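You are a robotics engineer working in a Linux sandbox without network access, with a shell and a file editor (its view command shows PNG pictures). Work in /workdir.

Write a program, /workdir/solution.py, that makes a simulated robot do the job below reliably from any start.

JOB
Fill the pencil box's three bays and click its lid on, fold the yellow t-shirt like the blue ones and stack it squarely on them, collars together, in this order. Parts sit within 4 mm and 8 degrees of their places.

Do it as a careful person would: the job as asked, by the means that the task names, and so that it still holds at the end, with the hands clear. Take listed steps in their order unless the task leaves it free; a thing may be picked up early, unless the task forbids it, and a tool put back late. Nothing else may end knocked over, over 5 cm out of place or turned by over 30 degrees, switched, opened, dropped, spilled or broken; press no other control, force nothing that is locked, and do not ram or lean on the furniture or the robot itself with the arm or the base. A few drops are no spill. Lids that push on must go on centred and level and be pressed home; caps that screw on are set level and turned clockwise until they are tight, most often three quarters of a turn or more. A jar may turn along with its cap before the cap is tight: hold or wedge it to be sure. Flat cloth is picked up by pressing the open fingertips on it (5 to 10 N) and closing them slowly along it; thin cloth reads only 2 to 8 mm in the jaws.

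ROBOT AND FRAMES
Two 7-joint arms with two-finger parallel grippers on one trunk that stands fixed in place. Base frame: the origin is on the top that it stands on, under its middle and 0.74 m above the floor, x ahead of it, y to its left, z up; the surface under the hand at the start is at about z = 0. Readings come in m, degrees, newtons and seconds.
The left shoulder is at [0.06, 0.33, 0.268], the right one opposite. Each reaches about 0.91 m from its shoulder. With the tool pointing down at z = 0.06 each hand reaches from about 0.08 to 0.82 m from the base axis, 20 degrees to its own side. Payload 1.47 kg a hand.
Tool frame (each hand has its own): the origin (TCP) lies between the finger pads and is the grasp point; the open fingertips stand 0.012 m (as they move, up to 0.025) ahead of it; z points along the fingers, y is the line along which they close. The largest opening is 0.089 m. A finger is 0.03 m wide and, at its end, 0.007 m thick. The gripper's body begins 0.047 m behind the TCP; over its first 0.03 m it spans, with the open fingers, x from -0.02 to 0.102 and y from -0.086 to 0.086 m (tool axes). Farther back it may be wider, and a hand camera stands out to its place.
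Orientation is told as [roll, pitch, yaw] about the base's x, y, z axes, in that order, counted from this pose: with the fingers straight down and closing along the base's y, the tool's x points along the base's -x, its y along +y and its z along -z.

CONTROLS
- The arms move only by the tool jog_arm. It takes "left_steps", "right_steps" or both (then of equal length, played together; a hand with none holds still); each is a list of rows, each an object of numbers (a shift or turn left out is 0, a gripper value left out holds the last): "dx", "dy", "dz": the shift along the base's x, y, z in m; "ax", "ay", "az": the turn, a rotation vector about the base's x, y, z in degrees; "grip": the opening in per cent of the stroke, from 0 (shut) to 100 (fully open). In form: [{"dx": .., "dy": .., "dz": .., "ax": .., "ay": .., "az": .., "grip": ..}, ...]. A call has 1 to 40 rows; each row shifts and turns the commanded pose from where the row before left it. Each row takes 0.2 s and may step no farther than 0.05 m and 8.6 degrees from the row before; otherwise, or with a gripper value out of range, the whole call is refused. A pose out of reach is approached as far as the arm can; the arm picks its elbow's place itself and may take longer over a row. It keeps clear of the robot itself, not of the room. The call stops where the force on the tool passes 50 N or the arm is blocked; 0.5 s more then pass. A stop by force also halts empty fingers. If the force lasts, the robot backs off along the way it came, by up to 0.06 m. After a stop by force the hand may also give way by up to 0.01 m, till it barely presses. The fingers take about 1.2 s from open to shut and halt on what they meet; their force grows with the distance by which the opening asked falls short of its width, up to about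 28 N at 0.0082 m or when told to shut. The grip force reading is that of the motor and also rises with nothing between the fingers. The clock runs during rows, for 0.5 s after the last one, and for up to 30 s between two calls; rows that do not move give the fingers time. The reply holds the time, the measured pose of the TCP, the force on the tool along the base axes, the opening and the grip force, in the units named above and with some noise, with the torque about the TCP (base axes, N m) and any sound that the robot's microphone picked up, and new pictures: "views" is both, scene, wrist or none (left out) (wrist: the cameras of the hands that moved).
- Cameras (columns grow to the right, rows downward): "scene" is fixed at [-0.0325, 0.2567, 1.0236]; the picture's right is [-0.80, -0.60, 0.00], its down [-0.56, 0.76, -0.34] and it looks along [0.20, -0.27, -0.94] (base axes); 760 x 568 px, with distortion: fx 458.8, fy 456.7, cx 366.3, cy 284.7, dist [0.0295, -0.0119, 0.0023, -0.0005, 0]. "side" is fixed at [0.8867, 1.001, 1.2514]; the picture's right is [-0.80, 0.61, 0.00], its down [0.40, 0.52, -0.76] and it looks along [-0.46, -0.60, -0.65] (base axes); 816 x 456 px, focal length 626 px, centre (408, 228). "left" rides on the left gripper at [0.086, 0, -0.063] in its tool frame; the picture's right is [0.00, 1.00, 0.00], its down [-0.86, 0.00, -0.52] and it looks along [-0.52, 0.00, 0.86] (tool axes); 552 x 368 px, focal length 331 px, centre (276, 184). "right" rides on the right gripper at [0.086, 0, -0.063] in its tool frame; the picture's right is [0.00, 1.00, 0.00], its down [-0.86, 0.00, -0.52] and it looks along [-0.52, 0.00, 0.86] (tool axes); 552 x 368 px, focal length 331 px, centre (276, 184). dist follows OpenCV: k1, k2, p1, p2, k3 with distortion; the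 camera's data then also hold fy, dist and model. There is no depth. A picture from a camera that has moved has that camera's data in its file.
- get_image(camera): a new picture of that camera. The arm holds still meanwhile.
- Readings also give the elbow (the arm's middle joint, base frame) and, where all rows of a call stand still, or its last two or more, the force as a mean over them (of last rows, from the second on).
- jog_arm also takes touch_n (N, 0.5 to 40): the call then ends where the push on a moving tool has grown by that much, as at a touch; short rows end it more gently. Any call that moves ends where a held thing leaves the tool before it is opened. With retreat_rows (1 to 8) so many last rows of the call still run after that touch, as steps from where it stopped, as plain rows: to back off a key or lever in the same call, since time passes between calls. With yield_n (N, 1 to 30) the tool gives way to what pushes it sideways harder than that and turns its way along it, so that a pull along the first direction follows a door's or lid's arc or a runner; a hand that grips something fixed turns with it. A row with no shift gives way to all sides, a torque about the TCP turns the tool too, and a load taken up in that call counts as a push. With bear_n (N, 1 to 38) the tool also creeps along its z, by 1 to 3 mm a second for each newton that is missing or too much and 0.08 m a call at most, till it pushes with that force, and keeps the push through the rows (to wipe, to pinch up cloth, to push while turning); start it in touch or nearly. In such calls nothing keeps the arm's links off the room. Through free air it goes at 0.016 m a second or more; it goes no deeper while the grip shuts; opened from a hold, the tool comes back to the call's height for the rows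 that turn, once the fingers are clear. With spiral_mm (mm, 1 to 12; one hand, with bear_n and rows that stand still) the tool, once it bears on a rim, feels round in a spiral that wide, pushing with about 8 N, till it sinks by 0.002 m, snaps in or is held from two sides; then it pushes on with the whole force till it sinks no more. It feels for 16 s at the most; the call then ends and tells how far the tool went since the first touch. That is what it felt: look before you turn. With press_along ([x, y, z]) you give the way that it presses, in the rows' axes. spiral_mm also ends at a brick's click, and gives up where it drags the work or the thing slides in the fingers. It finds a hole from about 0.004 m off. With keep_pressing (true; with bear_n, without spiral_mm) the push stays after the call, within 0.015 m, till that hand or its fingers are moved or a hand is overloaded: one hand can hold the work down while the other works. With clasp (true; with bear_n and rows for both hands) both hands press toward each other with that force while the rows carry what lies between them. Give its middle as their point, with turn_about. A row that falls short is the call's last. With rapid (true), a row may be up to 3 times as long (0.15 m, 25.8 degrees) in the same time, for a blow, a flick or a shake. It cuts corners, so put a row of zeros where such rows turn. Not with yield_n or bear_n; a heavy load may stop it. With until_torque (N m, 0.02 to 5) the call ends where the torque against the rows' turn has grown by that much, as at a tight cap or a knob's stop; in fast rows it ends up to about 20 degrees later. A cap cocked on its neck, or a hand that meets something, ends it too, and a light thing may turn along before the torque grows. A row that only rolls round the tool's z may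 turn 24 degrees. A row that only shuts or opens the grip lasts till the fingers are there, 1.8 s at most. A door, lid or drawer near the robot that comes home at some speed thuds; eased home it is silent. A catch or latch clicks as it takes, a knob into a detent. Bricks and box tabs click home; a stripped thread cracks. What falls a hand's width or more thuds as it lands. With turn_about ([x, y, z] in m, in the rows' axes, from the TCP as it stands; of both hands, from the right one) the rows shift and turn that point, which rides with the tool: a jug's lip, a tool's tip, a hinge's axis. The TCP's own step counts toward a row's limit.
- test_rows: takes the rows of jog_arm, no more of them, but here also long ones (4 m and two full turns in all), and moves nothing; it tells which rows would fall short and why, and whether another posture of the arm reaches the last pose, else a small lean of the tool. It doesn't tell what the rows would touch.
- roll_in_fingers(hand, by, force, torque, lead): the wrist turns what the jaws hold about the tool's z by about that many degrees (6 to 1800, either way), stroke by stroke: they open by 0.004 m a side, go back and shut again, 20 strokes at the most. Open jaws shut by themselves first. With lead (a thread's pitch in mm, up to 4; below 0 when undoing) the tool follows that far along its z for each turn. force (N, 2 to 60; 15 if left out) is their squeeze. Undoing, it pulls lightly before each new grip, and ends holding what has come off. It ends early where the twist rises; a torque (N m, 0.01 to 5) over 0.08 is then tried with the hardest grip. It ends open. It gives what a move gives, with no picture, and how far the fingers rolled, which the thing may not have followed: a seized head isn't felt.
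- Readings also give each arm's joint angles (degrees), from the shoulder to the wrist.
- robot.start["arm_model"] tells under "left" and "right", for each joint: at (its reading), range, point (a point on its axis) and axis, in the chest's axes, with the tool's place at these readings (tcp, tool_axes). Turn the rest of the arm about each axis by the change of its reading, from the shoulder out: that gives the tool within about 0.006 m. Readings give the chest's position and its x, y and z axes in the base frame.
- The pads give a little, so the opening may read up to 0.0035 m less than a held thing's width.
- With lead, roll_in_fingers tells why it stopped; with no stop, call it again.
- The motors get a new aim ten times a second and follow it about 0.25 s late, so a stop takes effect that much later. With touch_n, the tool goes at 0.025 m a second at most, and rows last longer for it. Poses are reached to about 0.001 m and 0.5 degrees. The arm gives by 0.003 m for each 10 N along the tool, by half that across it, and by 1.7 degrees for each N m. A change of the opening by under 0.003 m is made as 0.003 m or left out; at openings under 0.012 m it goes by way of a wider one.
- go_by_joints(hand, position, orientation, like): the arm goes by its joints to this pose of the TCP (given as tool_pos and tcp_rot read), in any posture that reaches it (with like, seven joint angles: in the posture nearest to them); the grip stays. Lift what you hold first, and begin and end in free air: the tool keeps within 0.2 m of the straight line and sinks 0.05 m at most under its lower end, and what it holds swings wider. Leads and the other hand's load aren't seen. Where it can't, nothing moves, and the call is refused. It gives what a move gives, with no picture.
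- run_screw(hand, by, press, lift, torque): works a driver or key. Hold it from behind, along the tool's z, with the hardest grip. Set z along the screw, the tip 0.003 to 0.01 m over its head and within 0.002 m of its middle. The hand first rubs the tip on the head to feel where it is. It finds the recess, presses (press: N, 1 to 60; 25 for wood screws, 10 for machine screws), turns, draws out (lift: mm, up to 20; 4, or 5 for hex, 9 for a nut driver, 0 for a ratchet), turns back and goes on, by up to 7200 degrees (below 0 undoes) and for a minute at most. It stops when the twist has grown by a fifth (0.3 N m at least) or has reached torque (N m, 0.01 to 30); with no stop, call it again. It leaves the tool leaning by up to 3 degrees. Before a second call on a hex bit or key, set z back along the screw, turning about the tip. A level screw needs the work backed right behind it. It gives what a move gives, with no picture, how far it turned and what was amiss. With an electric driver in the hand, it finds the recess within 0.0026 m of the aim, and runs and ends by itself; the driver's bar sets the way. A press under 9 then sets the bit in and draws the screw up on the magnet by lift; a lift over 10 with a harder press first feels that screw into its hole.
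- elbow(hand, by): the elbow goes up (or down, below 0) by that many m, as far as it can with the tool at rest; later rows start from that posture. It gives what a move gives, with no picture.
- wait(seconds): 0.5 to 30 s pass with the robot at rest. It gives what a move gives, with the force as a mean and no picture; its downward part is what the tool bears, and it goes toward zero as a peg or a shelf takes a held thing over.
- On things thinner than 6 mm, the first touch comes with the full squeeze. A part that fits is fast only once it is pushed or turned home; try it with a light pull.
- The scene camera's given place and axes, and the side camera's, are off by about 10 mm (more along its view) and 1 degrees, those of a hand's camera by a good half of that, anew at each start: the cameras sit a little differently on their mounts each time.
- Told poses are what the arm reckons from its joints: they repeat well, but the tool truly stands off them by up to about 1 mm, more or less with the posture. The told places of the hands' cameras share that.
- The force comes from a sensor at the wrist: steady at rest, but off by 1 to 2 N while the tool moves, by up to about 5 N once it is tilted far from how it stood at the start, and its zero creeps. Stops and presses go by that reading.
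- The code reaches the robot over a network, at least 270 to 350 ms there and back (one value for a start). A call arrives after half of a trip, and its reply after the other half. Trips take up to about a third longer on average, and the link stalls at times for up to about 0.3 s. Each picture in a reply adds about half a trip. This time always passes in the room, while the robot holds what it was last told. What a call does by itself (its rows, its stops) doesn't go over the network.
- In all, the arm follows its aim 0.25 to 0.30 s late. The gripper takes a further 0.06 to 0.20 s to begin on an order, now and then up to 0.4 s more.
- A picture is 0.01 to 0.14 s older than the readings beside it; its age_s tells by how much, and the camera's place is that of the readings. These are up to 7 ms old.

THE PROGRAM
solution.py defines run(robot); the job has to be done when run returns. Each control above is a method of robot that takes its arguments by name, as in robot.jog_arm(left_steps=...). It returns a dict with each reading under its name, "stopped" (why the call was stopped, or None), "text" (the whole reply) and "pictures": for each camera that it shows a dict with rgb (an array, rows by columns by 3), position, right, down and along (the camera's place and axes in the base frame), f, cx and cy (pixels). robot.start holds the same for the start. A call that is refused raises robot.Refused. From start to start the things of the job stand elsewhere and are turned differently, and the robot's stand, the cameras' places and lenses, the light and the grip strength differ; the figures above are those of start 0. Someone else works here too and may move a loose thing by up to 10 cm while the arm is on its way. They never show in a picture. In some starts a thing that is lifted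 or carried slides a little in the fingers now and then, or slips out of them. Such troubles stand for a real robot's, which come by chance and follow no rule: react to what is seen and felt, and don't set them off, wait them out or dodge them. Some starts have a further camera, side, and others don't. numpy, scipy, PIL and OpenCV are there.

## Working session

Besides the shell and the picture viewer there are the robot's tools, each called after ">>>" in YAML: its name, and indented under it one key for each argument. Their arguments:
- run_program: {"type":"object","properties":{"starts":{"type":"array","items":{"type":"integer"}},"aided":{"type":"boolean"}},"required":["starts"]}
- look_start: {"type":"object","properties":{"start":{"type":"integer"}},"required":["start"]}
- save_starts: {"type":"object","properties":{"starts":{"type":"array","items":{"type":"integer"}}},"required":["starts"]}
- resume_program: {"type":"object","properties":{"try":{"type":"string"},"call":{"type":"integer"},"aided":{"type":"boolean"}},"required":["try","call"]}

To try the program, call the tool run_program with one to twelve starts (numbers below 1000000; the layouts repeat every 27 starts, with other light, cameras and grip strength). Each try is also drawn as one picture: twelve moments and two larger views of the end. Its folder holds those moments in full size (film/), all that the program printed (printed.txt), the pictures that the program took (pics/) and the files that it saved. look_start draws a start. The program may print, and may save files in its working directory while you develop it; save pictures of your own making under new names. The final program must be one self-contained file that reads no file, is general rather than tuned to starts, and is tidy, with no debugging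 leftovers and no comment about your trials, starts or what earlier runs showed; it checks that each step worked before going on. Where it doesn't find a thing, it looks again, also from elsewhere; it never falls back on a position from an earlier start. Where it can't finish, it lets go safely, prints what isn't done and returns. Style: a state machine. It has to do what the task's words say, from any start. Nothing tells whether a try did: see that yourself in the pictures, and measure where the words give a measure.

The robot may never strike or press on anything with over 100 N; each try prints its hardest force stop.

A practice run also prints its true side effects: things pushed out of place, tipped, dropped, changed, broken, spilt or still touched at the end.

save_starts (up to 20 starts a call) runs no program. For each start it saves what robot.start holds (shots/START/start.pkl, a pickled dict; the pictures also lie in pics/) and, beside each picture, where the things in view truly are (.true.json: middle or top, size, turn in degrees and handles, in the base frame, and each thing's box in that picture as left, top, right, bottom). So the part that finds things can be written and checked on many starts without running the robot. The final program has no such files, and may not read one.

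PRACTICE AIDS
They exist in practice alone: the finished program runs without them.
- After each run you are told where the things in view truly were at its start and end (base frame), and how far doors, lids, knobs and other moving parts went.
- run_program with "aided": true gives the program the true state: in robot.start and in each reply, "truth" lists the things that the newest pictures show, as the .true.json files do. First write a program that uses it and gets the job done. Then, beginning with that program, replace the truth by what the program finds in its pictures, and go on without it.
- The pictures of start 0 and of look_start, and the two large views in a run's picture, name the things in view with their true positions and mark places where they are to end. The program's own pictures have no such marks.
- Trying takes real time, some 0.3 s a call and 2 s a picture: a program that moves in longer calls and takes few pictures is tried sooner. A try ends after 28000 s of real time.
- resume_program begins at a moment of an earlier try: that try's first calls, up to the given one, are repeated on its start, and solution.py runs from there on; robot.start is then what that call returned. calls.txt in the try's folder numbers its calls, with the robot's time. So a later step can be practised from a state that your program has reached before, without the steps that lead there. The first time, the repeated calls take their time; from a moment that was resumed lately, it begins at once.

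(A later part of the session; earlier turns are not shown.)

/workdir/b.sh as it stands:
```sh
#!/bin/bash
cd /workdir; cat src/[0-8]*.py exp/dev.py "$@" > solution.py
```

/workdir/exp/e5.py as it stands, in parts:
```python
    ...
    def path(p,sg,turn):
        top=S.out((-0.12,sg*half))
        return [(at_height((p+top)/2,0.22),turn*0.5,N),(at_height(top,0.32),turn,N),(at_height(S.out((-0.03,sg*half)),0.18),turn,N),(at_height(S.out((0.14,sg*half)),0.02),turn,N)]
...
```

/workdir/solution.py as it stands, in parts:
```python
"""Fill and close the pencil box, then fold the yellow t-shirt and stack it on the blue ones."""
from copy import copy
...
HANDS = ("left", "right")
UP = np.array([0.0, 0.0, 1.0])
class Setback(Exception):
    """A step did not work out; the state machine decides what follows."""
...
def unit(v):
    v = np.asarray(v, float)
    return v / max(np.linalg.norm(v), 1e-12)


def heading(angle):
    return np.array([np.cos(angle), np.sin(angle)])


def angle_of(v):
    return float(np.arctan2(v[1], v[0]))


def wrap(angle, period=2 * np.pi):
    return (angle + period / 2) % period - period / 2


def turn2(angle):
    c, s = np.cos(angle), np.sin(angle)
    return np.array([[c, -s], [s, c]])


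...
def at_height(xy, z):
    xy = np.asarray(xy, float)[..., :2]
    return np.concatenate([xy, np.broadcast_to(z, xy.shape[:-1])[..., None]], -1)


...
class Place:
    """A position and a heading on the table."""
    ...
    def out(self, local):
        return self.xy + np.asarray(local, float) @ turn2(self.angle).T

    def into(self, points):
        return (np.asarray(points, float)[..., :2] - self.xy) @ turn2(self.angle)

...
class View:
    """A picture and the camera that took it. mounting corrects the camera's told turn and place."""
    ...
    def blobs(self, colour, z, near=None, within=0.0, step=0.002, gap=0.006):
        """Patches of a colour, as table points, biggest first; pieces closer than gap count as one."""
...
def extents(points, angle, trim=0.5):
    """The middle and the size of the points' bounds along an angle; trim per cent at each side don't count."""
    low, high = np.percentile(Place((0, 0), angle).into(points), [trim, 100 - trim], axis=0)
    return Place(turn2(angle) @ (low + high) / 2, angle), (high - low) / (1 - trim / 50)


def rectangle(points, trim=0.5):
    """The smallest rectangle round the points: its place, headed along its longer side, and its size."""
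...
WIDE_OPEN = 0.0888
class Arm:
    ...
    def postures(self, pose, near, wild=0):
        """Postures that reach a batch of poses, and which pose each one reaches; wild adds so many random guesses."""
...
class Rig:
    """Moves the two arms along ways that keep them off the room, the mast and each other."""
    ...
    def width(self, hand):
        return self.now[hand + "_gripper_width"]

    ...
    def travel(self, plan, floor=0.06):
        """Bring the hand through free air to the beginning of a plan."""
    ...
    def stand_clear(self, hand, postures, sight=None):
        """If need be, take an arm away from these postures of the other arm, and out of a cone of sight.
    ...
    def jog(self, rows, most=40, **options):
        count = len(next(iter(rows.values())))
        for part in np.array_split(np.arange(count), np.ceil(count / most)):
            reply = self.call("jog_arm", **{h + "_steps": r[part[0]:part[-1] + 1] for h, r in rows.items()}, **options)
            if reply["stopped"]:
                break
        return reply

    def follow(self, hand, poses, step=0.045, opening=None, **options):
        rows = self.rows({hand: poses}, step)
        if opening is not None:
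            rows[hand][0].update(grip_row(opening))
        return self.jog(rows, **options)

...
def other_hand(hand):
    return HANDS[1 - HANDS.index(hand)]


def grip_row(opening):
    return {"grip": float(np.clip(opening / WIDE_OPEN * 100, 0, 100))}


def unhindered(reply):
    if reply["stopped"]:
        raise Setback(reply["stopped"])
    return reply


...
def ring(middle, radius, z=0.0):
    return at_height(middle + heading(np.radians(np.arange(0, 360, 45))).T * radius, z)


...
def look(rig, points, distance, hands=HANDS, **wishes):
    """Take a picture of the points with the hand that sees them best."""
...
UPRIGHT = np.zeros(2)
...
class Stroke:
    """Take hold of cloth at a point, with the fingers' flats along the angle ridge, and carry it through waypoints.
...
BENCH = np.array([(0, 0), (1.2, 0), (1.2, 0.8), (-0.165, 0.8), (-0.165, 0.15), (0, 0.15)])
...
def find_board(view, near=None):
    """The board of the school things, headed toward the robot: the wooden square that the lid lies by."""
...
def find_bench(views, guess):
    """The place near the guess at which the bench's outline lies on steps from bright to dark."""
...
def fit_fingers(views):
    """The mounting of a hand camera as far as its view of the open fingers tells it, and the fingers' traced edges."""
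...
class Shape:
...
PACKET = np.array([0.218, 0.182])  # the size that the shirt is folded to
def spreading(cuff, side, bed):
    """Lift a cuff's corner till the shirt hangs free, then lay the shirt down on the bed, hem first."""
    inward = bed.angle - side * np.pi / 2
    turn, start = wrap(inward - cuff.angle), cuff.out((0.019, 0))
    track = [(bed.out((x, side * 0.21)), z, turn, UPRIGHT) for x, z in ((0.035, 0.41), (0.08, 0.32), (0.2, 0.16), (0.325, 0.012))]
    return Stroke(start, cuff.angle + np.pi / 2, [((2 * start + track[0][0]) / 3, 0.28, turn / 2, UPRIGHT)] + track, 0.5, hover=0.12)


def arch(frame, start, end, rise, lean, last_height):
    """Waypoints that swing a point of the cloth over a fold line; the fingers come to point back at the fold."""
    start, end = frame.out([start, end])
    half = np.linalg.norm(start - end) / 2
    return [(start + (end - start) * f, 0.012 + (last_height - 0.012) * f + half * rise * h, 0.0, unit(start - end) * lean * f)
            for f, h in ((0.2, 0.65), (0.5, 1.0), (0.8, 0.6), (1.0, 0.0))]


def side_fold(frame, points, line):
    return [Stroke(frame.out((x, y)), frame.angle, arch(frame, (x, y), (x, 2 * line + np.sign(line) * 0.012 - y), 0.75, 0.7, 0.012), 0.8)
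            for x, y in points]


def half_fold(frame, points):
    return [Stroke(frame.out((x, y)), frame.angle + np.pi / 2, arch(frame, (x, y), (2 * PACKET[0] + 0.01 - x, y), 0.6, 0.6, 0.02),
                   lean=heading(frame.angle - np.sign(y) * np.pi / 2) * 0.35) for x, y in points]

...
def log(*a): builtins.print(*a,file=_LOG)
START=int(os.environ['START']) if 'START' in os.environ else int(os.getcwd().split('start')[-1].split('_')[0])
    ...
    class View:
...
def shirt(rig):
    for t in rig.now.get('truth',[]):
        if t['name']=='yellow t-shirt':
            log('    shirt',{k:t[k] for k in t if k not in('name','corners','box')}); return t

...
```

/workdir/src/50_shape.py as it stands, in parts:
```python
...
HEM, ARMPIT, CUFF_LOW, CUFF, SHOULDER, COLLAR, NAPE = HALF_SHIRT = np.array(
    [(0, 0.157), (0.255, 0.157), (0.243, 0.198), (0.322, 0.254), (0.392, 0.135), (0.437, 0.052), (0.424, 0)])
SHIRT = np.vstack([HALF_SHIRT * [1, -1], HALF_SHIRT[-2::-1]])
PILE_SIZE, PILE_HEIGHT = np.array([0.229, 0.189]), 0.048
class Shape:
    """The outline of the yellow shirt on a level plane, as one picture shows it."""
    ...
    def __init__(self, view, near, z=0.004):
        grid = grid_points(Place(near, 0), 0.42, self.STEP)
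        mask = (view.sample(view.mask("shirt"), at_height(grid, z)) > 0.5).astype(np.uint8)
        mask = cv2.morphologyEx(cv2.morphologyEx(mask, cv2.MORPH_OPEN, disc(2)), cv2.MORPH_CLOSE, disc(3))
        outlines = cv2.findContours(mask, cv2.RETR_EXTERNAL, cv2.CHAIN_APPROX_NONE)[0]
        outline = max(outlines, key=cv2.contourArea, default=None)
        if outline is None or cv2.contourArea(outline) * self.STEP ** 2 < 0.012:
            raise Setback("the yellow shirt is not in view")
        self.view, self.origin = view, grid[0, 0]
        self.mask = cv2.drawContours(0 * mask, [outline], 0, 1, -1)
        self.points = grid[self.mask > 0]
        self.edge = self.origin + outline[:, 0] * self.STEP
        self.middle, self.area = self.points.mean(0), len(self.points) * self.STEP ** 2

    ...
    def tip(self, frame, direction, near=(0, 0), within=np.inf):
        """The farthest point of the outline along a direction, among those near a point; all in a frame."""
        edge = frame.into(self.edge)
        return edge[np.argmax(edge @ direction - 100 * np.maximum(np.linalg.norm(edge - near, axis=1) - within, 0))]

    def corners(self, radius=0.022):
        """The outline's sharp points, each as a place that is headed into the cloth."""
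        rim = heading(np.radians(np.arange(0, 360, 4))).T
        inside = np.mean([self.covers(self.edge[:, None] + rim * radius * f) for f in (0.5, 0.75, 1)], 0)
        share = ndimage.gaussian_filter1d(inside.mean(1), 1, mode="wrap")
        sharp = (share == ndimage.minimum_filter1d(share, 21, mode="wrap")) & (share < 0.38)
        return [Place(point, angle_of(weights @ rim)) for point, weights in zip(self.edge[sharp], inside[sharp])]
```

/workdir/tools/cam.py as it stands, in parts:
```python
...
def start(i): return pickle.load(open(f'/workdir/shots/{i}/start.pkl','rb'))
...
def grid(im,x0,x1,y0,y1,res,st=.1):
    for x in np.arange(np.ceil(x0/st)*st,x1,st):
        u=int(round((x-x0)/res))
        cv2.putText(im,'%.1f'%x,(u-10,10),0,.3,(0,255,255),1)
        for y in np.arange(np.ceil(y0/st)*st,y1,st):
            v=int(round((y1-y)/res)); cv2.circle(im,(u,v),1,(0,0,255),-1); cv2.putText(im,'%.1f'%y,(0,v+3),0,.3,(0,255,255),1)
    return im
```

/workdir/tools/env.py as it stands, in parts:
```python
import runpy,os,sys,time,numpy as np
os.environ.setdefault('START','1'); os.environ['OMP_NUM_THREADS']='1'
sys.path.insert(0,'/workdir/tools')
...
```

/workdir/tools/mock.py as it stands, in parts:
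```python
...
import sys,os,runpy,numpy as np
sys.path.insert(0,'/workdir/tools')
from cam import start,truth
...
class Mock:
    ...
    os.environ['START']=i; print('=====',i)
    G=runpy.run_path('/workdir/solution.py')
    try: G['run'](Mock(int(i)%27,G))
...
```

```bash
cd /workdir && cat >> src/50_shape.py <<'E'


def find_pile(view, near, within):
    """The pile of blue shirts, headed toward its collars: the end whose corners slope away. None if it doesn't show whole."""
    for points in view.blobs("blue", PILE_HEIGHT - 0.006, near, within, 0.0015, 0.02)[:1]:
        place, size = rectangle(points, 0.3)
        if np.abs(size - PILE_SIZE).max() < 0.025:
            x, y = place.into(points).T
            in_corner = (np.abs(x) > size[0] / 2 - 0.025) & (np.abs(y) > size[1] / 2 - 0.03)
            return Place(place.xy, place.angle + np.pi * (x[in_corner].sum() > 0))
    return None
E
cat > src/60_laundry.py <<'E'


# ---------------------------------------------------------------- folding and stacking the yellow shirt

class Laundry:
    """Knows where the yellow shirt and the pile lie, and works on the shirt."""

    def __init__(self, rig, bench, heap):
        self.rig, self.bench, self.middle = rig, bench, heap
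        self.pile = None
        mast = bench.into((0, 0))[0]
        self.roomy = 1 if mast < BENCH[1, 0] / 2 else -1
        away, back, angle = (0.585, 0.535, 188) if self.roomy > 0 else (-0.5, 0.58, -20)
        self.bed = Place(bench.out((mast + away, back)), bench.angle + np.radians(angle))
        self.frame = self.bed
        self.mark_heap()

    def mark_heap(self):
        self.rig.heaps["shirt"] = (at_height(self.middle, 0.0), at_height(self.middle, 0.03), 0.085)

    # looking

    def see(self, outline, distance, z=0.004):
        shape = Shape(look(self.rig, at_height(outline, z), distance), np.mean(outline, 0)[:2], z)
        self.middle = shape.middle
        shirt(self.rig)
        return shape

    def see_spread(self):
        """Look at the spread shirt, and set its frame by the hem and the sides."""
        shape = self.see(self.frame.out(SHIRT * 1.04 - (0.01, 0)), 0.53)
        left, right = (self.frame.out(shape.tip(self.frame, (-1, side))) for side in (1, -1))
        self.frame = Place((left + right) / 2, angle_of(left - right) - np.pi / 2)
        return shape

    def look_at_pile(self, near):
        self.pile = find_pile(look(self.rig, ring(near, 0.17, PILE_HEIGHT), 0.36), near, 0.3)
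        if self.pile:
            self.rig.heaps["pile"] = (*at_height(self.pile.out([(-0.06, 0), (0.06, 0)]), -0.1), 0.17)
        return self.pile

    # handling

    def together(self, plans, rows, **options):
        return self.rig.jog({plan.hand: rows for plan in plans}, **options)

    def reach(self, plans, opening, heights):
        """Bring the opened fingers down over the cloth, through these heights."""
        rig = self.rig
        rig.stand_clear(other_hand(plans[0].hand), plans[0].postures[:1 if len(plans) > 1 else None])
        for plan in plans:
            rig.travel(plan)
        self.together(plans, [grip_row(opening)])
        unhindered(rig.jog(rig.rows({plan.hand: [(plan.poses[1][0] + UP * z, plan.poses[1][1]) for z in heights] for plan in plans})))

    def carry(self, plans, first, last, step=0.048):
        reply = self.rig.jog(self.rig.rows({plan.hand: plan.poses[first:last] for plan in plans}, step), most=16)
        unhindered(reply)

    def let_go(self, plans, opening):
        rows = self.rig.rows({plan.hand: plan.poses[-1:] for plan in plans}, 0.04)
        self.rig.jog({hand: [grip_row(opening)] + rows[hand] for hand in rows})

    def pinch(self, plans, opening):
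        self.reach(plans, opening, (0.016, 0.006, 0.002))
        self.together(plans, [{}, {}, grip_row(opening / 2), grip_row(0.0)], bear_n=7, press_along=[0, 0, -1])
        if min(self.rig.width(plan.hand) for plan in plans) < 0.001:
            self.together(plans, [grip_row(opening)])
            self.carry(plans, 0, 1)
            raise Setback("a pinch took no cloth")

    def work(self, strokes, opening=0.03):
        plans = plan_strokes(self.rig, strokes)
        self.pinch(plans, opening)
        self.carry(plans, 2, -1)
        self.let_go(plans, 0.035)

    def slide(self, point, ridge, moves, height):
        """Press the open fingers on cloth and slide it through moves of (point, turn)."""
        plan, = plan_strokes(self.rig, [Stroke(point, ridge, [(to, height, turn, None) for to, turn in moves], 0.8, height=height)])
        self.reach([plan], WIDE_OPEN, (0.02, 0.005, -0.004))
        rows = self.rig.rows({plan.hand: plan.poses[3:-1]}, 0.03, {plan.hand: plan.poses[1]})[plan.hand]
        self.rig.jog({plan.hand: [{}, {}] + rows}, most=24, bear_n=3, press_along=[0, 0, -1])
        self.rig.follow(plan.hand, plan.poses[-1:])

    # the steps

    def fetch(self):
        """Drag the heap to the middle of the bed, turned so that each hand has one of its ends."""
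        shape = self.see(ring(self.middle, 0.14), 0.38, 0.03)
        goal = self.bed.out((0.26, 0))
        via = self.bench.out((self.bench.into(goal)[0], self.bench.into((0, 0))[1])) if self.roomy > 0 else (goal + shape.middle) / 2
        turn = np.radians(-50 if self.roomy > 0 else 20)
        plans = plan_strokes(self.rig, [Stroke(shape.middle, self.bench.angle + 0.35, [(via, 0.03, 0.0, UPRIGHT), (goal, 0.03, turn, UPRIGHT)],
                                               1.5, height=0.03, hover=0.11)])
        self.reach(plans, 0.06, (0.02, 0.0))
        self.together(plans, [grip_row(0.0)])
        self.carry(plans, 3, -1, 0.03)
        self.let_go(plans, 0.06)
        self.middle = goal
        self.mark_heap()

    def spread(self):
        shape = self.see(ring(self.middle, 0.16), 0.38)
        ends = max(product(shape.corners(), repeat=2), key=lambda pair: np.linalg.norm(pair[0].xy - pair[1].xy))
        ends = sorted(ends, key=lambda end: self.bed.into(end.xy)[1])
        self.work([spreading(end, side, self.bed) for end, side in zip(ends, (-1, 1))], 0.027)
        del self.rig.heaps["shirt"]
        self.frame = self.bed

    def fold_side(self, shape, side):
        frame = self.frame
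        hem = shape.tip(frame, (-1, side)) + (0.018, -side * 0.021)
        cuff = shape.tip(frame, (0.25, side), CUFF * (1, side), 0.13)
        cloth = frame.into(shape.points)
        cuff = cuff + unit(cloth[np.linalg.norm(cloth - cuff, axis=1) < 0.03].mean(0) - cuff) * 0.022
        log('SIDE', side, hem, cuff)
        self.work(side_fold(frame, [hem, cuff], side * PACKET[1] / 2))

    def fold_half(self):
        frame = self.frame
        shape = self.see(frame.out(list(product((-0.02, 0.45), (-0.12, 0.12)))), 0.45, 0.008)
        tips = {(end, side): shape.tip(frame, (end, side * 1.4)) for end, side in product((1, -1), (1, -1))}
        log('HALF', tips)
        hem, top = (frame.out((tips[end, 1] + tips[end, -1]) / 2) for end in (-1, 1))
        self.frame = Place(hem, angle_of(top - hem))
        self.work(half_fold(self.frame, [self.frame.into(frame.out(tips[1, side])) - (0.018, side * 0.014) for side in (1, -1)]), 0.035)
        self.frame = Place(self.frame.out((PACKET[0] / 2, 0)), self.frame.angle + np.pi)

    def see_packet(self, z):
        """Look at the folded shirt. Its frame is now at its middle, headed toward the collar. Gives its size."""
        shape = self.see(ring(self.frame.xy, 0.165), 0.36, z + 0.012)
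        angle = self.frame.angle + wrap(rectangle(shape.points)[0].angle - self.frame.angle, np.pi / 2)
        self.frame, size = extents(shape.points, angle)
        log('PACKET', self.frame, size, shape.area / size.prod())
        return size

    def line_up(self):
        """Slide the folded shirt to where the way onto the pile begins."""
        self.see_packet(0.0)
        if self.roomy > 0:
            goal = Place(self.pile.out((0.28, 0)), self.pile.angle)
        else:
            gate = self.rig.arms["right"].shoulder[:2]
            goal = Place(Place(gate * 0.48, angle_of(gate) + np.pi / 2).out((0.17, 0)), angle_of(gate) + np.pi / 2)
        self.slide(self.frame.xy, self.frame.angle + np.pi / 2, [(goal.xy, wrap(goal.angle - self.frame.angle))], 0.01)
        self.frame = goal

    def stack(self):
        length = self.see_packet(0.0)[0]
        frame, pile = self.frame, self.pile
        turn, back = wrap(pile.angle - frame.angle), heading(pile.angle)
        held = 0.037 - length / 2
        way = [(frame.out((held, 0)), 0.06, 0.0, heading(frame.angle) * 0.3)]
        if self.roomy > 0:
            way += [(pile.out((x, 0)), z, turn, back * 0.5) for x, z in ((0.15, 0.11), (0.0, 0.11))]
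        else:
            way += [(frame.out((-0.12, 0)), 0.15, 0.0, UPRIGHT), (frame.out((-0.22, 0)), 0.17, 0.0, UPRIGHT)]
            way += [(pile.out((x, 0)), z, turn, back * lean) for x, z, lean in ((0.13, 0.23, 0), (0.07, 0.19, 0.2), (-0.03, 0.12, 0.5))]
        way += [(pile.out((held - 0.012, 0)), PILE_HEIGHT + 0.015, turn, back * 0.5)]
        plans = plan_strokes(self.rig, [Stroke(frame.out((held - 0.02, 0)), frame.angle + np.pi / 2, way, 0.0)])
        self.reach(plans, 0.05, (0.03, 0.015, 0.008))
        dx, dy = heading(frame.angle) * 0.02 / 3
        self.together(plans, [{}, {}] + [dict(grip_row(opening), dx=dx, dy=dy) for opening in (0.035, 0.02, 0.0)],
                      bear_n=7, press_along=[0, 0, -1])
        self.carry(plans, 3, -1, 0.035)
        self.let_go(plans, 0.04)
        self.frame = pile
E
cat > exp/c1.py <<'E'
MOCK='START' in os.environ
_ps=plan_strokes
def plan_strokes(rig,strokes,hands=HANDS):
    plans=_ps(rig,strokes,hands)
    log('PLANS',[(p.hand[0],round(float(p.cost),1),[int(np.degrees(np.arccos(min(1,-a[2,2])))) for _,a in p.poses[2:-1]]) for p in plans]); return plans
def survey(robot):
    rig=Rig(robot); scene=View(robot.start['pictures']['scene'])
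    board=find_board(scene); bench=find_bench([scene],Place(board.out((-0.2,-0.27)),board.angle))
    A=np.radians(135 if wrap(bench.angle)>0 else -135); u=bench.into((0,0))[0]
    bench=Place(-turn2(A)@[0.39+round((u-0.39)/0.05)*0.05,0.365 if A>0 else 0.265],A)
    u,v=heading(bench.angle),heading(bench.angle+np.pi/2)
    rig.walls=[(u,u@bench.out((-0.165,0))),(-v,-v@bench.out((0,0.81))),(-u,-u@bench.out((1.33,0)))]
    for h in HANDS: rig.mountings[h]=fit_fingers([View(robot.start['pictures'][h])])[0]
    L=Laundry(rig,bench,scene.blobs('shirt',0.03,step=0.004)[0].mean(0))
    return rig,bench,L
def flap(L,shape,k):
    rig,F=L.rig,L.frame
    fold=shape.tip(F,(1,0),(0.33,0),0.07)[0]; log('FLAP',k,F,L.bed.into(F.xy),np.degrees(wrap(F.angle-L.bed.angle)),'fold',fold)
    if fold>0.41: return
    x=2*fold+0.01-0.39
    if k in (0,3):
        ys=(0.075,-0.075) if k==0 else (0.06,)
        st=[Stroke(F.out((x,y)),F.angle+np.pi/2,arch(F,(x,y),(0.39,y),0.7,0.6,0.012),lean=heading(F.angle-np.sign(y)*np.pi/2)*0.35*(k==0)) for y in ys]
        plans=plan_strokes(rig,st); L.reach(plans,0.028,(0.016,0.007,0.0035))
        L.together(plans,[grip_row(0.014),grip_row(0.0)]); L.carry(plans,2,-1); L.let_go(plans,0.035)
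    else:
        x0,z=(2*fold+0.01-0.385,0.004) if k==1 else (2*fold+0.01-0.47,0.0035)
        x1=0.385 if k==1 else 0.40
        plans=plan_strokes(rig,[Stroke(F.out((x0,0)),F.angle,[(F.out((x1,0)),0.0,0,None)],0.0),Stroke(F.out((0.03,0)),F.angle,[(F.out((0.03,0)),0.0,0,None)],0.0,lean=heading(F.angle)*0.4)])
        pin,mov=sorted(plans,key=lambda p:F.into(p.poses[3][0])[0])
        L.reach(plans,WIDE_OPEN,(0.02,0.0,z-0.011))
        rig.jog({pin.hand:[{},{}]},bear_n=12,press_along=[0,0,-1],keep_pressing=True)
        rows=rig.rows({mov.hand:mov.poses[3:-1]},0.03,{mov.hand:mov.poses[1]})[mov.hand]
        if k==1: rig.jog({mov.hand:[{}]+rows},bear_n=2.5,press_along=[0,0,-1])
        else: rig.jog({mov.hand:rows})
        L.carry(plans,-1,None)
def centred(L):
    shape=L.see_spread(); F=L.frame
    tips=[shape.tip(F,(1,0.1*s),COLLAR*(1,s),0.05) for s in (1,-1)]; log('COLLAR',tips,'area',shape.area,'cuffs',[shape.tip(F,(0.25,s),CUFF*(1,s),0.13) for s in (1,-1)])
    ok=min(t[0] for t in tips)>0.41
    if ok: L.frame=Place(F.xy,F.angle+angle_of(tips[0]+tips[1]))
    return shape,ok
@guarded
def run(robot):
    rig,bench,L=survey(robot); k=ORDER.index(START) if START in ORDER else 0
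    L.look_at_pile(bench.out((0.97,0.195))); log('PILE',L.pile,[(t['centre'],t['yaw']) for t in rig.now.get('truth',[]) if 'folded' in t['name']])
    L.fetch(); L.spread()
    flap(L,L.see_spread(),k%4)
    shape,ok=centred(L)
    if not ok:
        flap(L,shape,[1,0,0,3][k%4]); shape,ok=centred(L)
    if not ok: return
    L.fold_side(shape,1)
    L.fold_side(L.see(L.frame.out(SHIRT*1.04-(0.01,0)),0.53),-1)
    L.fold_half(); L.line_up(); L.stack(); L.see_packet(PILE_HEIGHT)
ORDER=[1,2,4,7,5,6,0,3,12,13,26,8]
E
cat > tools/mock2.py <<'E'
"""Dry run of the cloth chain with drawn shapes."""
import sys,os,time,numpy as np
os.environ['OMP_NUM_THREADS']='1'
sys.path.insert(0,'/workdir/tools')
from mock import Mock
import cv2
for i in sys.argv[1:]:
    os.environ['START']=i; print('=====',i); t0=time.time()
    G={}; exec(open('/workdir/solution.py').read(),G); Place=G['Place']; L=G['Laundry']; st={'poly':None}
    class V:
        def __init__(s,poly): s.poly=poly
        def mask(s,c): return None
        def sample(s,im,grid):
            o=grid[0,0,:2]; d=grid[0,1,0]-o[0]; m=np.zeros(grid.shape[:2],np.uint8); cv2.fillPoly(m,[((s.poly-o)/d).astype(np.int32)],1); return m
    def see(self,outline,distance,z=0.004):
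        G['look'](self.rig,G['at_height'](outline,z),distance)
        who=sys._getframe(1).f_code.co_name
        if who=='fetch': poly=G['ring'](np.array(self.rig.now['truth'][[t['name'] for t in self.rig.now['truth']].index('yellow t-shirt')]['centre'][:2]),0.1)[:,:2]
        elif who=='spread': poly=Place(self.middle,self.bench.angle+np.radians(-50 if self.roomy>0 else 20)).out([(-.16,-.03),(-.09,-.1),(.02,-.11),(.09,0),(.125,.055),(.06,.11),(-.06,.06)])
        elif who=='fold_half': poly=self.frame.out([(0,-.09),(.415,-.09),(.437,-.05),(.437,.05),(.415,.09),(0,.09)])
        elif who=='see_packet': poly=self.frame.out([(-.11,-.09),(.11,-.09),(.11,.09),(-.11,.09)])
        else:
            P=G['SHIRT'].copy()
            if not st['poly']: P[:,0]=np.minimum(P[:,0],0.322); st['poly']=1
            poly=self.frame.out(P)
        sh=G['Shape'](V(poly),poly.mean(0)); self.middle=sh.middle; return sh
    L.see=see
    def lap(self,near):
        G['look'](self.rig,G['ring'](near,0.17,0.048),0.36); self.pile=Place(near,self.bench.angle+np.pi/2+float(os.environ.get('PA',0)))
    L.look_at_pile=lap
    G['run'](Mock(int(i)%27,G)); print('cpu',time.time()-t0)
E
./b.sh exp/c1.py; (python3 tools/mock2.py 1 2 4 7 5 6 > /tmp/o1 & python3 tools/mock2.py 0 3 12 13 26 8 > /tmp/o2; wait; cat /tmp/o1 /tmp/o2 | grep -vE "^  #|COLLAR|SIDE|HALF|PACKET|PILE|\^\^|~~" | cut -c1-170)
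```

```text
===== 1
PLANS [('l', 0.7, [12, 6, 3])]
PLANS [('r', 1.8, [0, 17, 62, 46, 17, 8]), ('l', 0.2, [0, 0, 0, 0, 0, 17])]
FLAP 0 (-0.5345, 0.2907, -36.8 deg) [ 0.00115507 -0.00251506] 0.18503597060546992 fold 0.3218167264865563
PLANS [('r', 0.2, [23, 22, 23, 27, 33]), ('l', 0.8, [23, 22, 17, 17, 17])]
PLANS [('r', 3.8, [23, 15, 16, 16, 0]), ('l', 0.3, [0, 4, 12, 22, 31])]
PLANS [('l', 1.3, [12, 7, 12, 22, 31]), ('r', 2.7, [35, 8, 14, 0, 17])]
Traceback (most recent call last):
  File "<string>", line 1670, in run
  File "<string>", line 1727, in run
  File "<string>", line 1564, in fold_side
  File "<string>", line 1520, in work
  File "<string>", line 1511, in pinch
  File "<string>", line 1498, in reach
  File "<string>", line 586, in travel
  File "<string>", line 524, in joint_route
Setback: no free way for the right arm

cpu 15.545573711395264
===== 2
PLANS [('l', 0.9, [23, 12, 6])]
PLANS [('r', 1.8, [0, 17, 61, 46, 17, 8]), ('l', 0.2, [0, 0, 0, 0, 0, 17])]
FLAP 1 (-0.5345, 0.2907, -36.8 deg) [ 0.00115507 -0.00251506] 0.18503597060546992 fold 0.3218167264865563
PLANS [('r', 0.2, [0, 15]), ('l', 0.6, [12, 0])]
PLANS [('r', 3.8, [23, 15, 16, 16, 0]), ('l', 0.3, [0, 4, 12, 22, 22])]
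PLANS [('l', 1.4, [12, 7, 12, 22, 31]), ('r', 2.7, [35, 8, 14, 0, 17])]
PLANS [('l', 0.8, [11, 16, 20, 34, 36]), ('r', 2.1, [35, 32, 32, 17, 32])]
PLANS [('l', 0.1, [0, 0])]
PLANS [('l', 0.2, [0, 8, 18, 23, 26])]
cpu 16.07244062423706
===== 4
PLANS [('l', 1.0, [24, 12, 0])]
PLANS [('r', 1.8, [0, 17, 62, 46, 17, 17]), ('l', 0.2, [0, 0, 0, 0, 0, 17])]
FLAP 2 (-0.5345, 0.2907, -36.8 deg) [ 0.00115507 -0.00251506] 0.18503597060546992 fold 0.3218167264865563
PLANS [('l', 0.6, [12, 0]), ('r', 1.3, [23, 29])]
PLANS [('r', 3.8, [23, 15, 16, 16, 0]), ('l', 0.3, [0, 4, 12, 22, 22])]
PLANS [('l', 1.4, [12, 7, 12, 22, 31]), ('r', 3.6, [23, 14, 14, 17, 32])]
PLANS [('l', 0.8, [11, 16, 20, 34, 36]), ('r', 2.1, [35, 32, 32, 17, 32])]
PLANS [('l', 0.1, [0, 0])]
PLANS [('l', 0.2, [0, 8, 18, 23, 26])]
cpu 21.572736024856567
===== 7
PLANS [('l', 0.3, [0, 0, 0])]
PLANS [('r', 1.8, [0, 17, 62, 46, 17, 8]), ('l', 0.2, [0, 0, 0, 0, 0, 17])]
FLAP 3 (-0.5345, 0.2907, -36.8 deg) [ 0.00115507 -0.00251506] 0.18503597060546992 fold 0.3218167264865563
PLANS [('l', 0.6, [0, 3, 10, 10, 0])]
PLANS [('r', 3.9, [23, 15, 16, 16, 0]), ('l', 0.3, [0, 4, 12, 22, 22])]
PLANS [('l', 1.4, [12, 7, 12, 22, 31]), ('r', 2.9, [23, 14, 15, 0, 17])]
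PLANS [('l', 0.8, [11, 16, 20, 34, 36]), ('r', 2.1, [35, 32, 32, 17, 32])]
PLANS [('l', 0.1, [0, 0])]
PLANS [('l', 0.2, [0, 8, 18, 23, 26])]
cpu 16.770843267440796
===== 5
PLANS [('l', 0.6, [11, 5, 3])]
PLANS [('r', 1.8, [0, 17, 62, 46, 17, 8]), ('l', 0.2, [0, 0, 0, 0, 0, 17])]
FLAP 0 (-0.5345, 0.2907, -36.8 deg) [ 0.00115507 -0.00251506] 0.18503597060546992 fold 0.3218167264865563
PLANS [('r', 0.2, [23, 22, 23, 27, 33]), ('l', 0.8, [23, 22, 17, 17, 17])]
PLANS [('r', 3.8, [23, 15, 16, 16, 0]), ('l', 0.3, [0, 4, 12, 22, 31])]
PLANS [('l', 1.3, [12, 7, 12, 22, 31]), ('r', 2.7, [35, 8, 14, 0, 17])]
PLANS [('l', 0.8, [11, 16, 20, 34, 36]), ('r', 2.1, [35, 32, 32, 17, 32])]
PLANS [('l', 0.1, [0, 0])]
PLANS [('l', 0.2, [0, 8, 18, 23, 26])]
cpu 15.643723487854004
===== 6
PLANS [('l', 1.1, [24, 18, 8])]
PLANS [('r', 1.8, [0, 17, 62, 46, 17, 8]), ('l', 0.2, [0, 0, 0, 0, 0, 17])]
FLAP 1 (-0.5345, 0.2907, -36.8 deg) [ 0.00115507 -0.00251506] 0.18503597060546992 fold 0.3218167264865563
PLANS [('r', 0.2, [0, 15]), ('l', 0.6, [0, 0])]
PLANS [('r', 3.8, [23, 15, 16, 16, 0]), ('l', 0.3, [0, 4, 12, 22, 31])]
PLANS [('l', 1.3, [12, 7, 12, 22, 31]), ('r', 2.7, [35, 8, 14, 0, 17])]
PLANS [('l', 0.8, [11, 16, 20, 34, 36]), ('r', 2.1, [35, 32, 32, 17, 32])]
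PLANS [('l', 0.1, [0, 0])]
PLANS [('l', 0.2, [0, 8, 18, 23, 26])]
cpu 14.67771053314209
===== 0
PLANS [('l', 1.2, [12, 18, 8])]
PLANS [('r', 1.9, [0, 18, 61, 46, 23, 17]), ('l', 0.2, [0, 0, 0, 0, 0, 17])]
FLAP 2 (-0.5345, 0.2907, -36.8 deg) [ 0.00115507 -0.00251506] 0.18503597060546992 fold 0.3218167264865563
PLANS [('l', 0.6, [12, 0]), ('r', 1.5, [23, 29])]
PLANS [('r', 3.7, [23, 15, 16, 16, 0]), ('l', 0.3, [0, 4, 12, 22, 31])]
PLANS [('l', 1.3, [12, 7, 12, 22, 31]), ('r', 3.7, [23, 14, 14, 17, 32])]
PLANS [('l', 0.8, [11, 16, 20, 34, 36]), ('r', 2.1, [35, 32, 32, 17, 32])]
PLANS [('l', 0.1, [0, 0])]
PLANS [('l', 0.4, [0, 17, 21, 28, 17])]
cpu 18.217711925506592
===== 3
PLANS [('l', 1.3, [12, 18, 8])]
PLANS [('r', 1.8, [0, 17, 61, 46, 17, 8]), ('l', 0.2, [0, 0, 0, 0, 0, 17])]
FLAP 3 (-0.5345, 0.2907, -36.8 deg) [ 0.00115507 -0.00251506] 0.18503597060546992 fold 0.3218167264865563
PLANS [('l', 0.6, [0, 3, 10, 10, 0])]
PLANS [('r', 3.8, [23, 15, 16, 16, 0]), ('l', 0.3, [0, 4, 12, 22, 31])]
PLANS [('l', 1.3, [12, 7, 12, 22, 31]), ('r', 2.7, [35, 8, 14, 0, 17])]
PLANS [('l', 0.8, [11, 16, 20, 34, 36]), ('r', 2.1, [35, 32, 32, 17, 32])]
PLANS [('l', 0.1, [0, 0])]
PLANS [('l', 0.4, [0, 17, 21, 28, 17])]
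cpu 13.478602409362793
===== 12
PLANS [('l', 1.0, [12, 6, 3])]
PLANS [('l', 0.2, [0, 0, 0, 0, 0, 17]), ('r', 1.7, [0, 0, 46, 32, 16, 8])]
FLAP 0 (0.5740, 0.1294, -154.8 deg) [0.00270252 0.00028956] 0.21572129599057402 fold 0.3210644136844222
PLANS [('r', 0.6, [23, 22, 23, 27, 33]), ('l', 0.9, [12, 17, 17, 17, 17])]
FALLS SHORT [ 0.24084496 -0.10577386  0.03638295]
FALLS SHORT [ 0.24086039 -0.11103699  0.07275775]
PLANS [('r', 0.3, [0, 4, 12, 22, 31]), ('l', 1.0, [12, 17, 32, 30, 30])]
PLANS [('l', 0.2, [0, 4, 12, 22, 31]), ('r', 0.3, [12, 7, 20, 26, 26])]
PLANS [('l', 3.7, [12, 17, 32, 46, 28]), ('r', 0.4, [23, 22, 23, 27, 17])]
PLANS [('r', 0.1, [0, 15])]
PLANS [('l', 7.4, [0, 33, 47, 61, 46, 17, 32, 46])]
cpu 13.413792610168457
===== 13
PLANS [('l', 0.3, [0, 0, 0])]
PLANS [('l', 0.2, [0, 0, 0, 0, 0, 17]), ('r', 1.8, [0, 0, 46, 32, 16, 8])]
FLAP 1 (0.5740, 0.1294, -154.8 deg) [0.00270252 0.00028956] 0.21572129599057402 fold 0.3210644136844222
PLANS [('r', 0.1, [0, 0]), ('l', 0.2, [23, 0])]
PLANS [('r', 0.2, [0, 4, 12, 22, 31]), ('l', 1.0, [12, 17, 32, 30, 30])]
PLANS [('l', 0.2, [0, 4, 12, 22, 31]), ('r', 0.3, [12, 7, 20, 26, 26])]
PLANS [('r', 0.4, [12, 16, 20, 26, 17]), ('l', 2.0, [36, 28, 28, 29, 46])]
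PLANS [('l', 0.0, [0, 0])]
PLANS [('l', 7.3, [0, 33, 47, 62, 46, 17, 32, 46])]
cpu 13.672779083251953
===== 26
PLANS [('r', 0.1, [0, 0, 0])]
PLANS [('l', 0.2, [0, 0, 0, 0, 0, 17]), ('r', 1.7, [0, 0, 46, 32, 16, 8])]
FLAP 2 (0.5740, 0.1294, -154.8 deg) [0.00270252 0.00028956] 0.21572129599057402 fold 0.3210644136844222
PLANS [('l', 0.2, [23, 0]), ('r', 0.2, [0, 0])]
PLANS [('r', 0.2, [0, 4, 12, 22, 31]), ('l', 1.0, [12, 17, 32, 30, 30])]
PLANS [('l', 0.2, [0, 4, 12, 22, 31]), ('r', 0.3, [12, 7, 20, 26, 26])]
PLANS [('l', 3.7, [12, 17, 32, 46, 28]), ('r', 0.4, [23, 22, 23, 27, 17])]
PLANS [('r', 0.1, [0, 15])]
Traceback (most recent call last):
  File "<string>", line 1670, in run
  File "<string>", line 1728, in run
  File "<string>", line 1607, in stack
  File "<string>", line 1677, in plan_strokes
  File "<string>", line 847, in plan_strokes
Refusal: the hands cannot reach the shirt as it lies

cpu 9.96434211730957
===== 8
PLANS [('l', 1.3, [23, 17, 8])]
PLANS [('r', 1.8, [0, 17, 62, 46, 17, 8]), ('l', 0.1, [0, 0, 0, 0, 0, 17])]
FLAP 3 (-0.5345, 0.2907, -36.8 deg) [ 0.00115507 -0.00251506] 0.18503597060546992 fold 0.3218167264865563
PLANS [('l', 0.6, [0, 3, 10, 10, 0])]
PLANS [('r', 3.8, [23, 15, 16, 16, 0]), ('l', 0.3, [0, 4, 12, 22, 31])]
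PLANS [('l', 1.3, [12, 7, 12, 22, 31]), ('r', 3.7, [23, 14, 14, 17, 32])]
PLANS [('l', 0.8, [11, 16, 20, 34, 36]), ('r', 2.1, [35, 32, 32, 17, 32])]
PLANS [('l', 0.1, [0, 0])]
PLANS [('l', 0.4, [0, 17, 21, 28, 17])]
cpu 14.474096059799194
```

```bash
cd /workdir; ls; wc -l src/* exp/*; cat b.sh
```

```text
b.sh
bench.pkl
body.pkl
exp
pics
runs
shots
solution.py
src
start0
tools
view
   100 src/00_head.py
    35 src/05_things.py
   108 src/10_view.py
   461 src/20_arm.py
    54 src/22_look.py
    89 src/25_stroke.py
    62 src/30_room.py
   125 src/32_box.py
    54 src/34_items.py
   271 src/40_desk.py
    56 src/50_shape.py
    31 src/55_folds.py
   168 src/60_laundry.py
    56 exp/c1.py
    51 exp/cl.py
    59 exp/dev.py
    21 exp/e1.py
    14 exp/e2.py
    24 exp/e3.py
    48 exp/e4.py
    85 exp/e5.py
    41 exp/e6.py
    31 exp/e7.py
    29 exp/p1.py
  2073 total
#!/bin/bash
cd /workdir; cat src/[0-8]*.py exp/dev.py "$@" > solution.py
```

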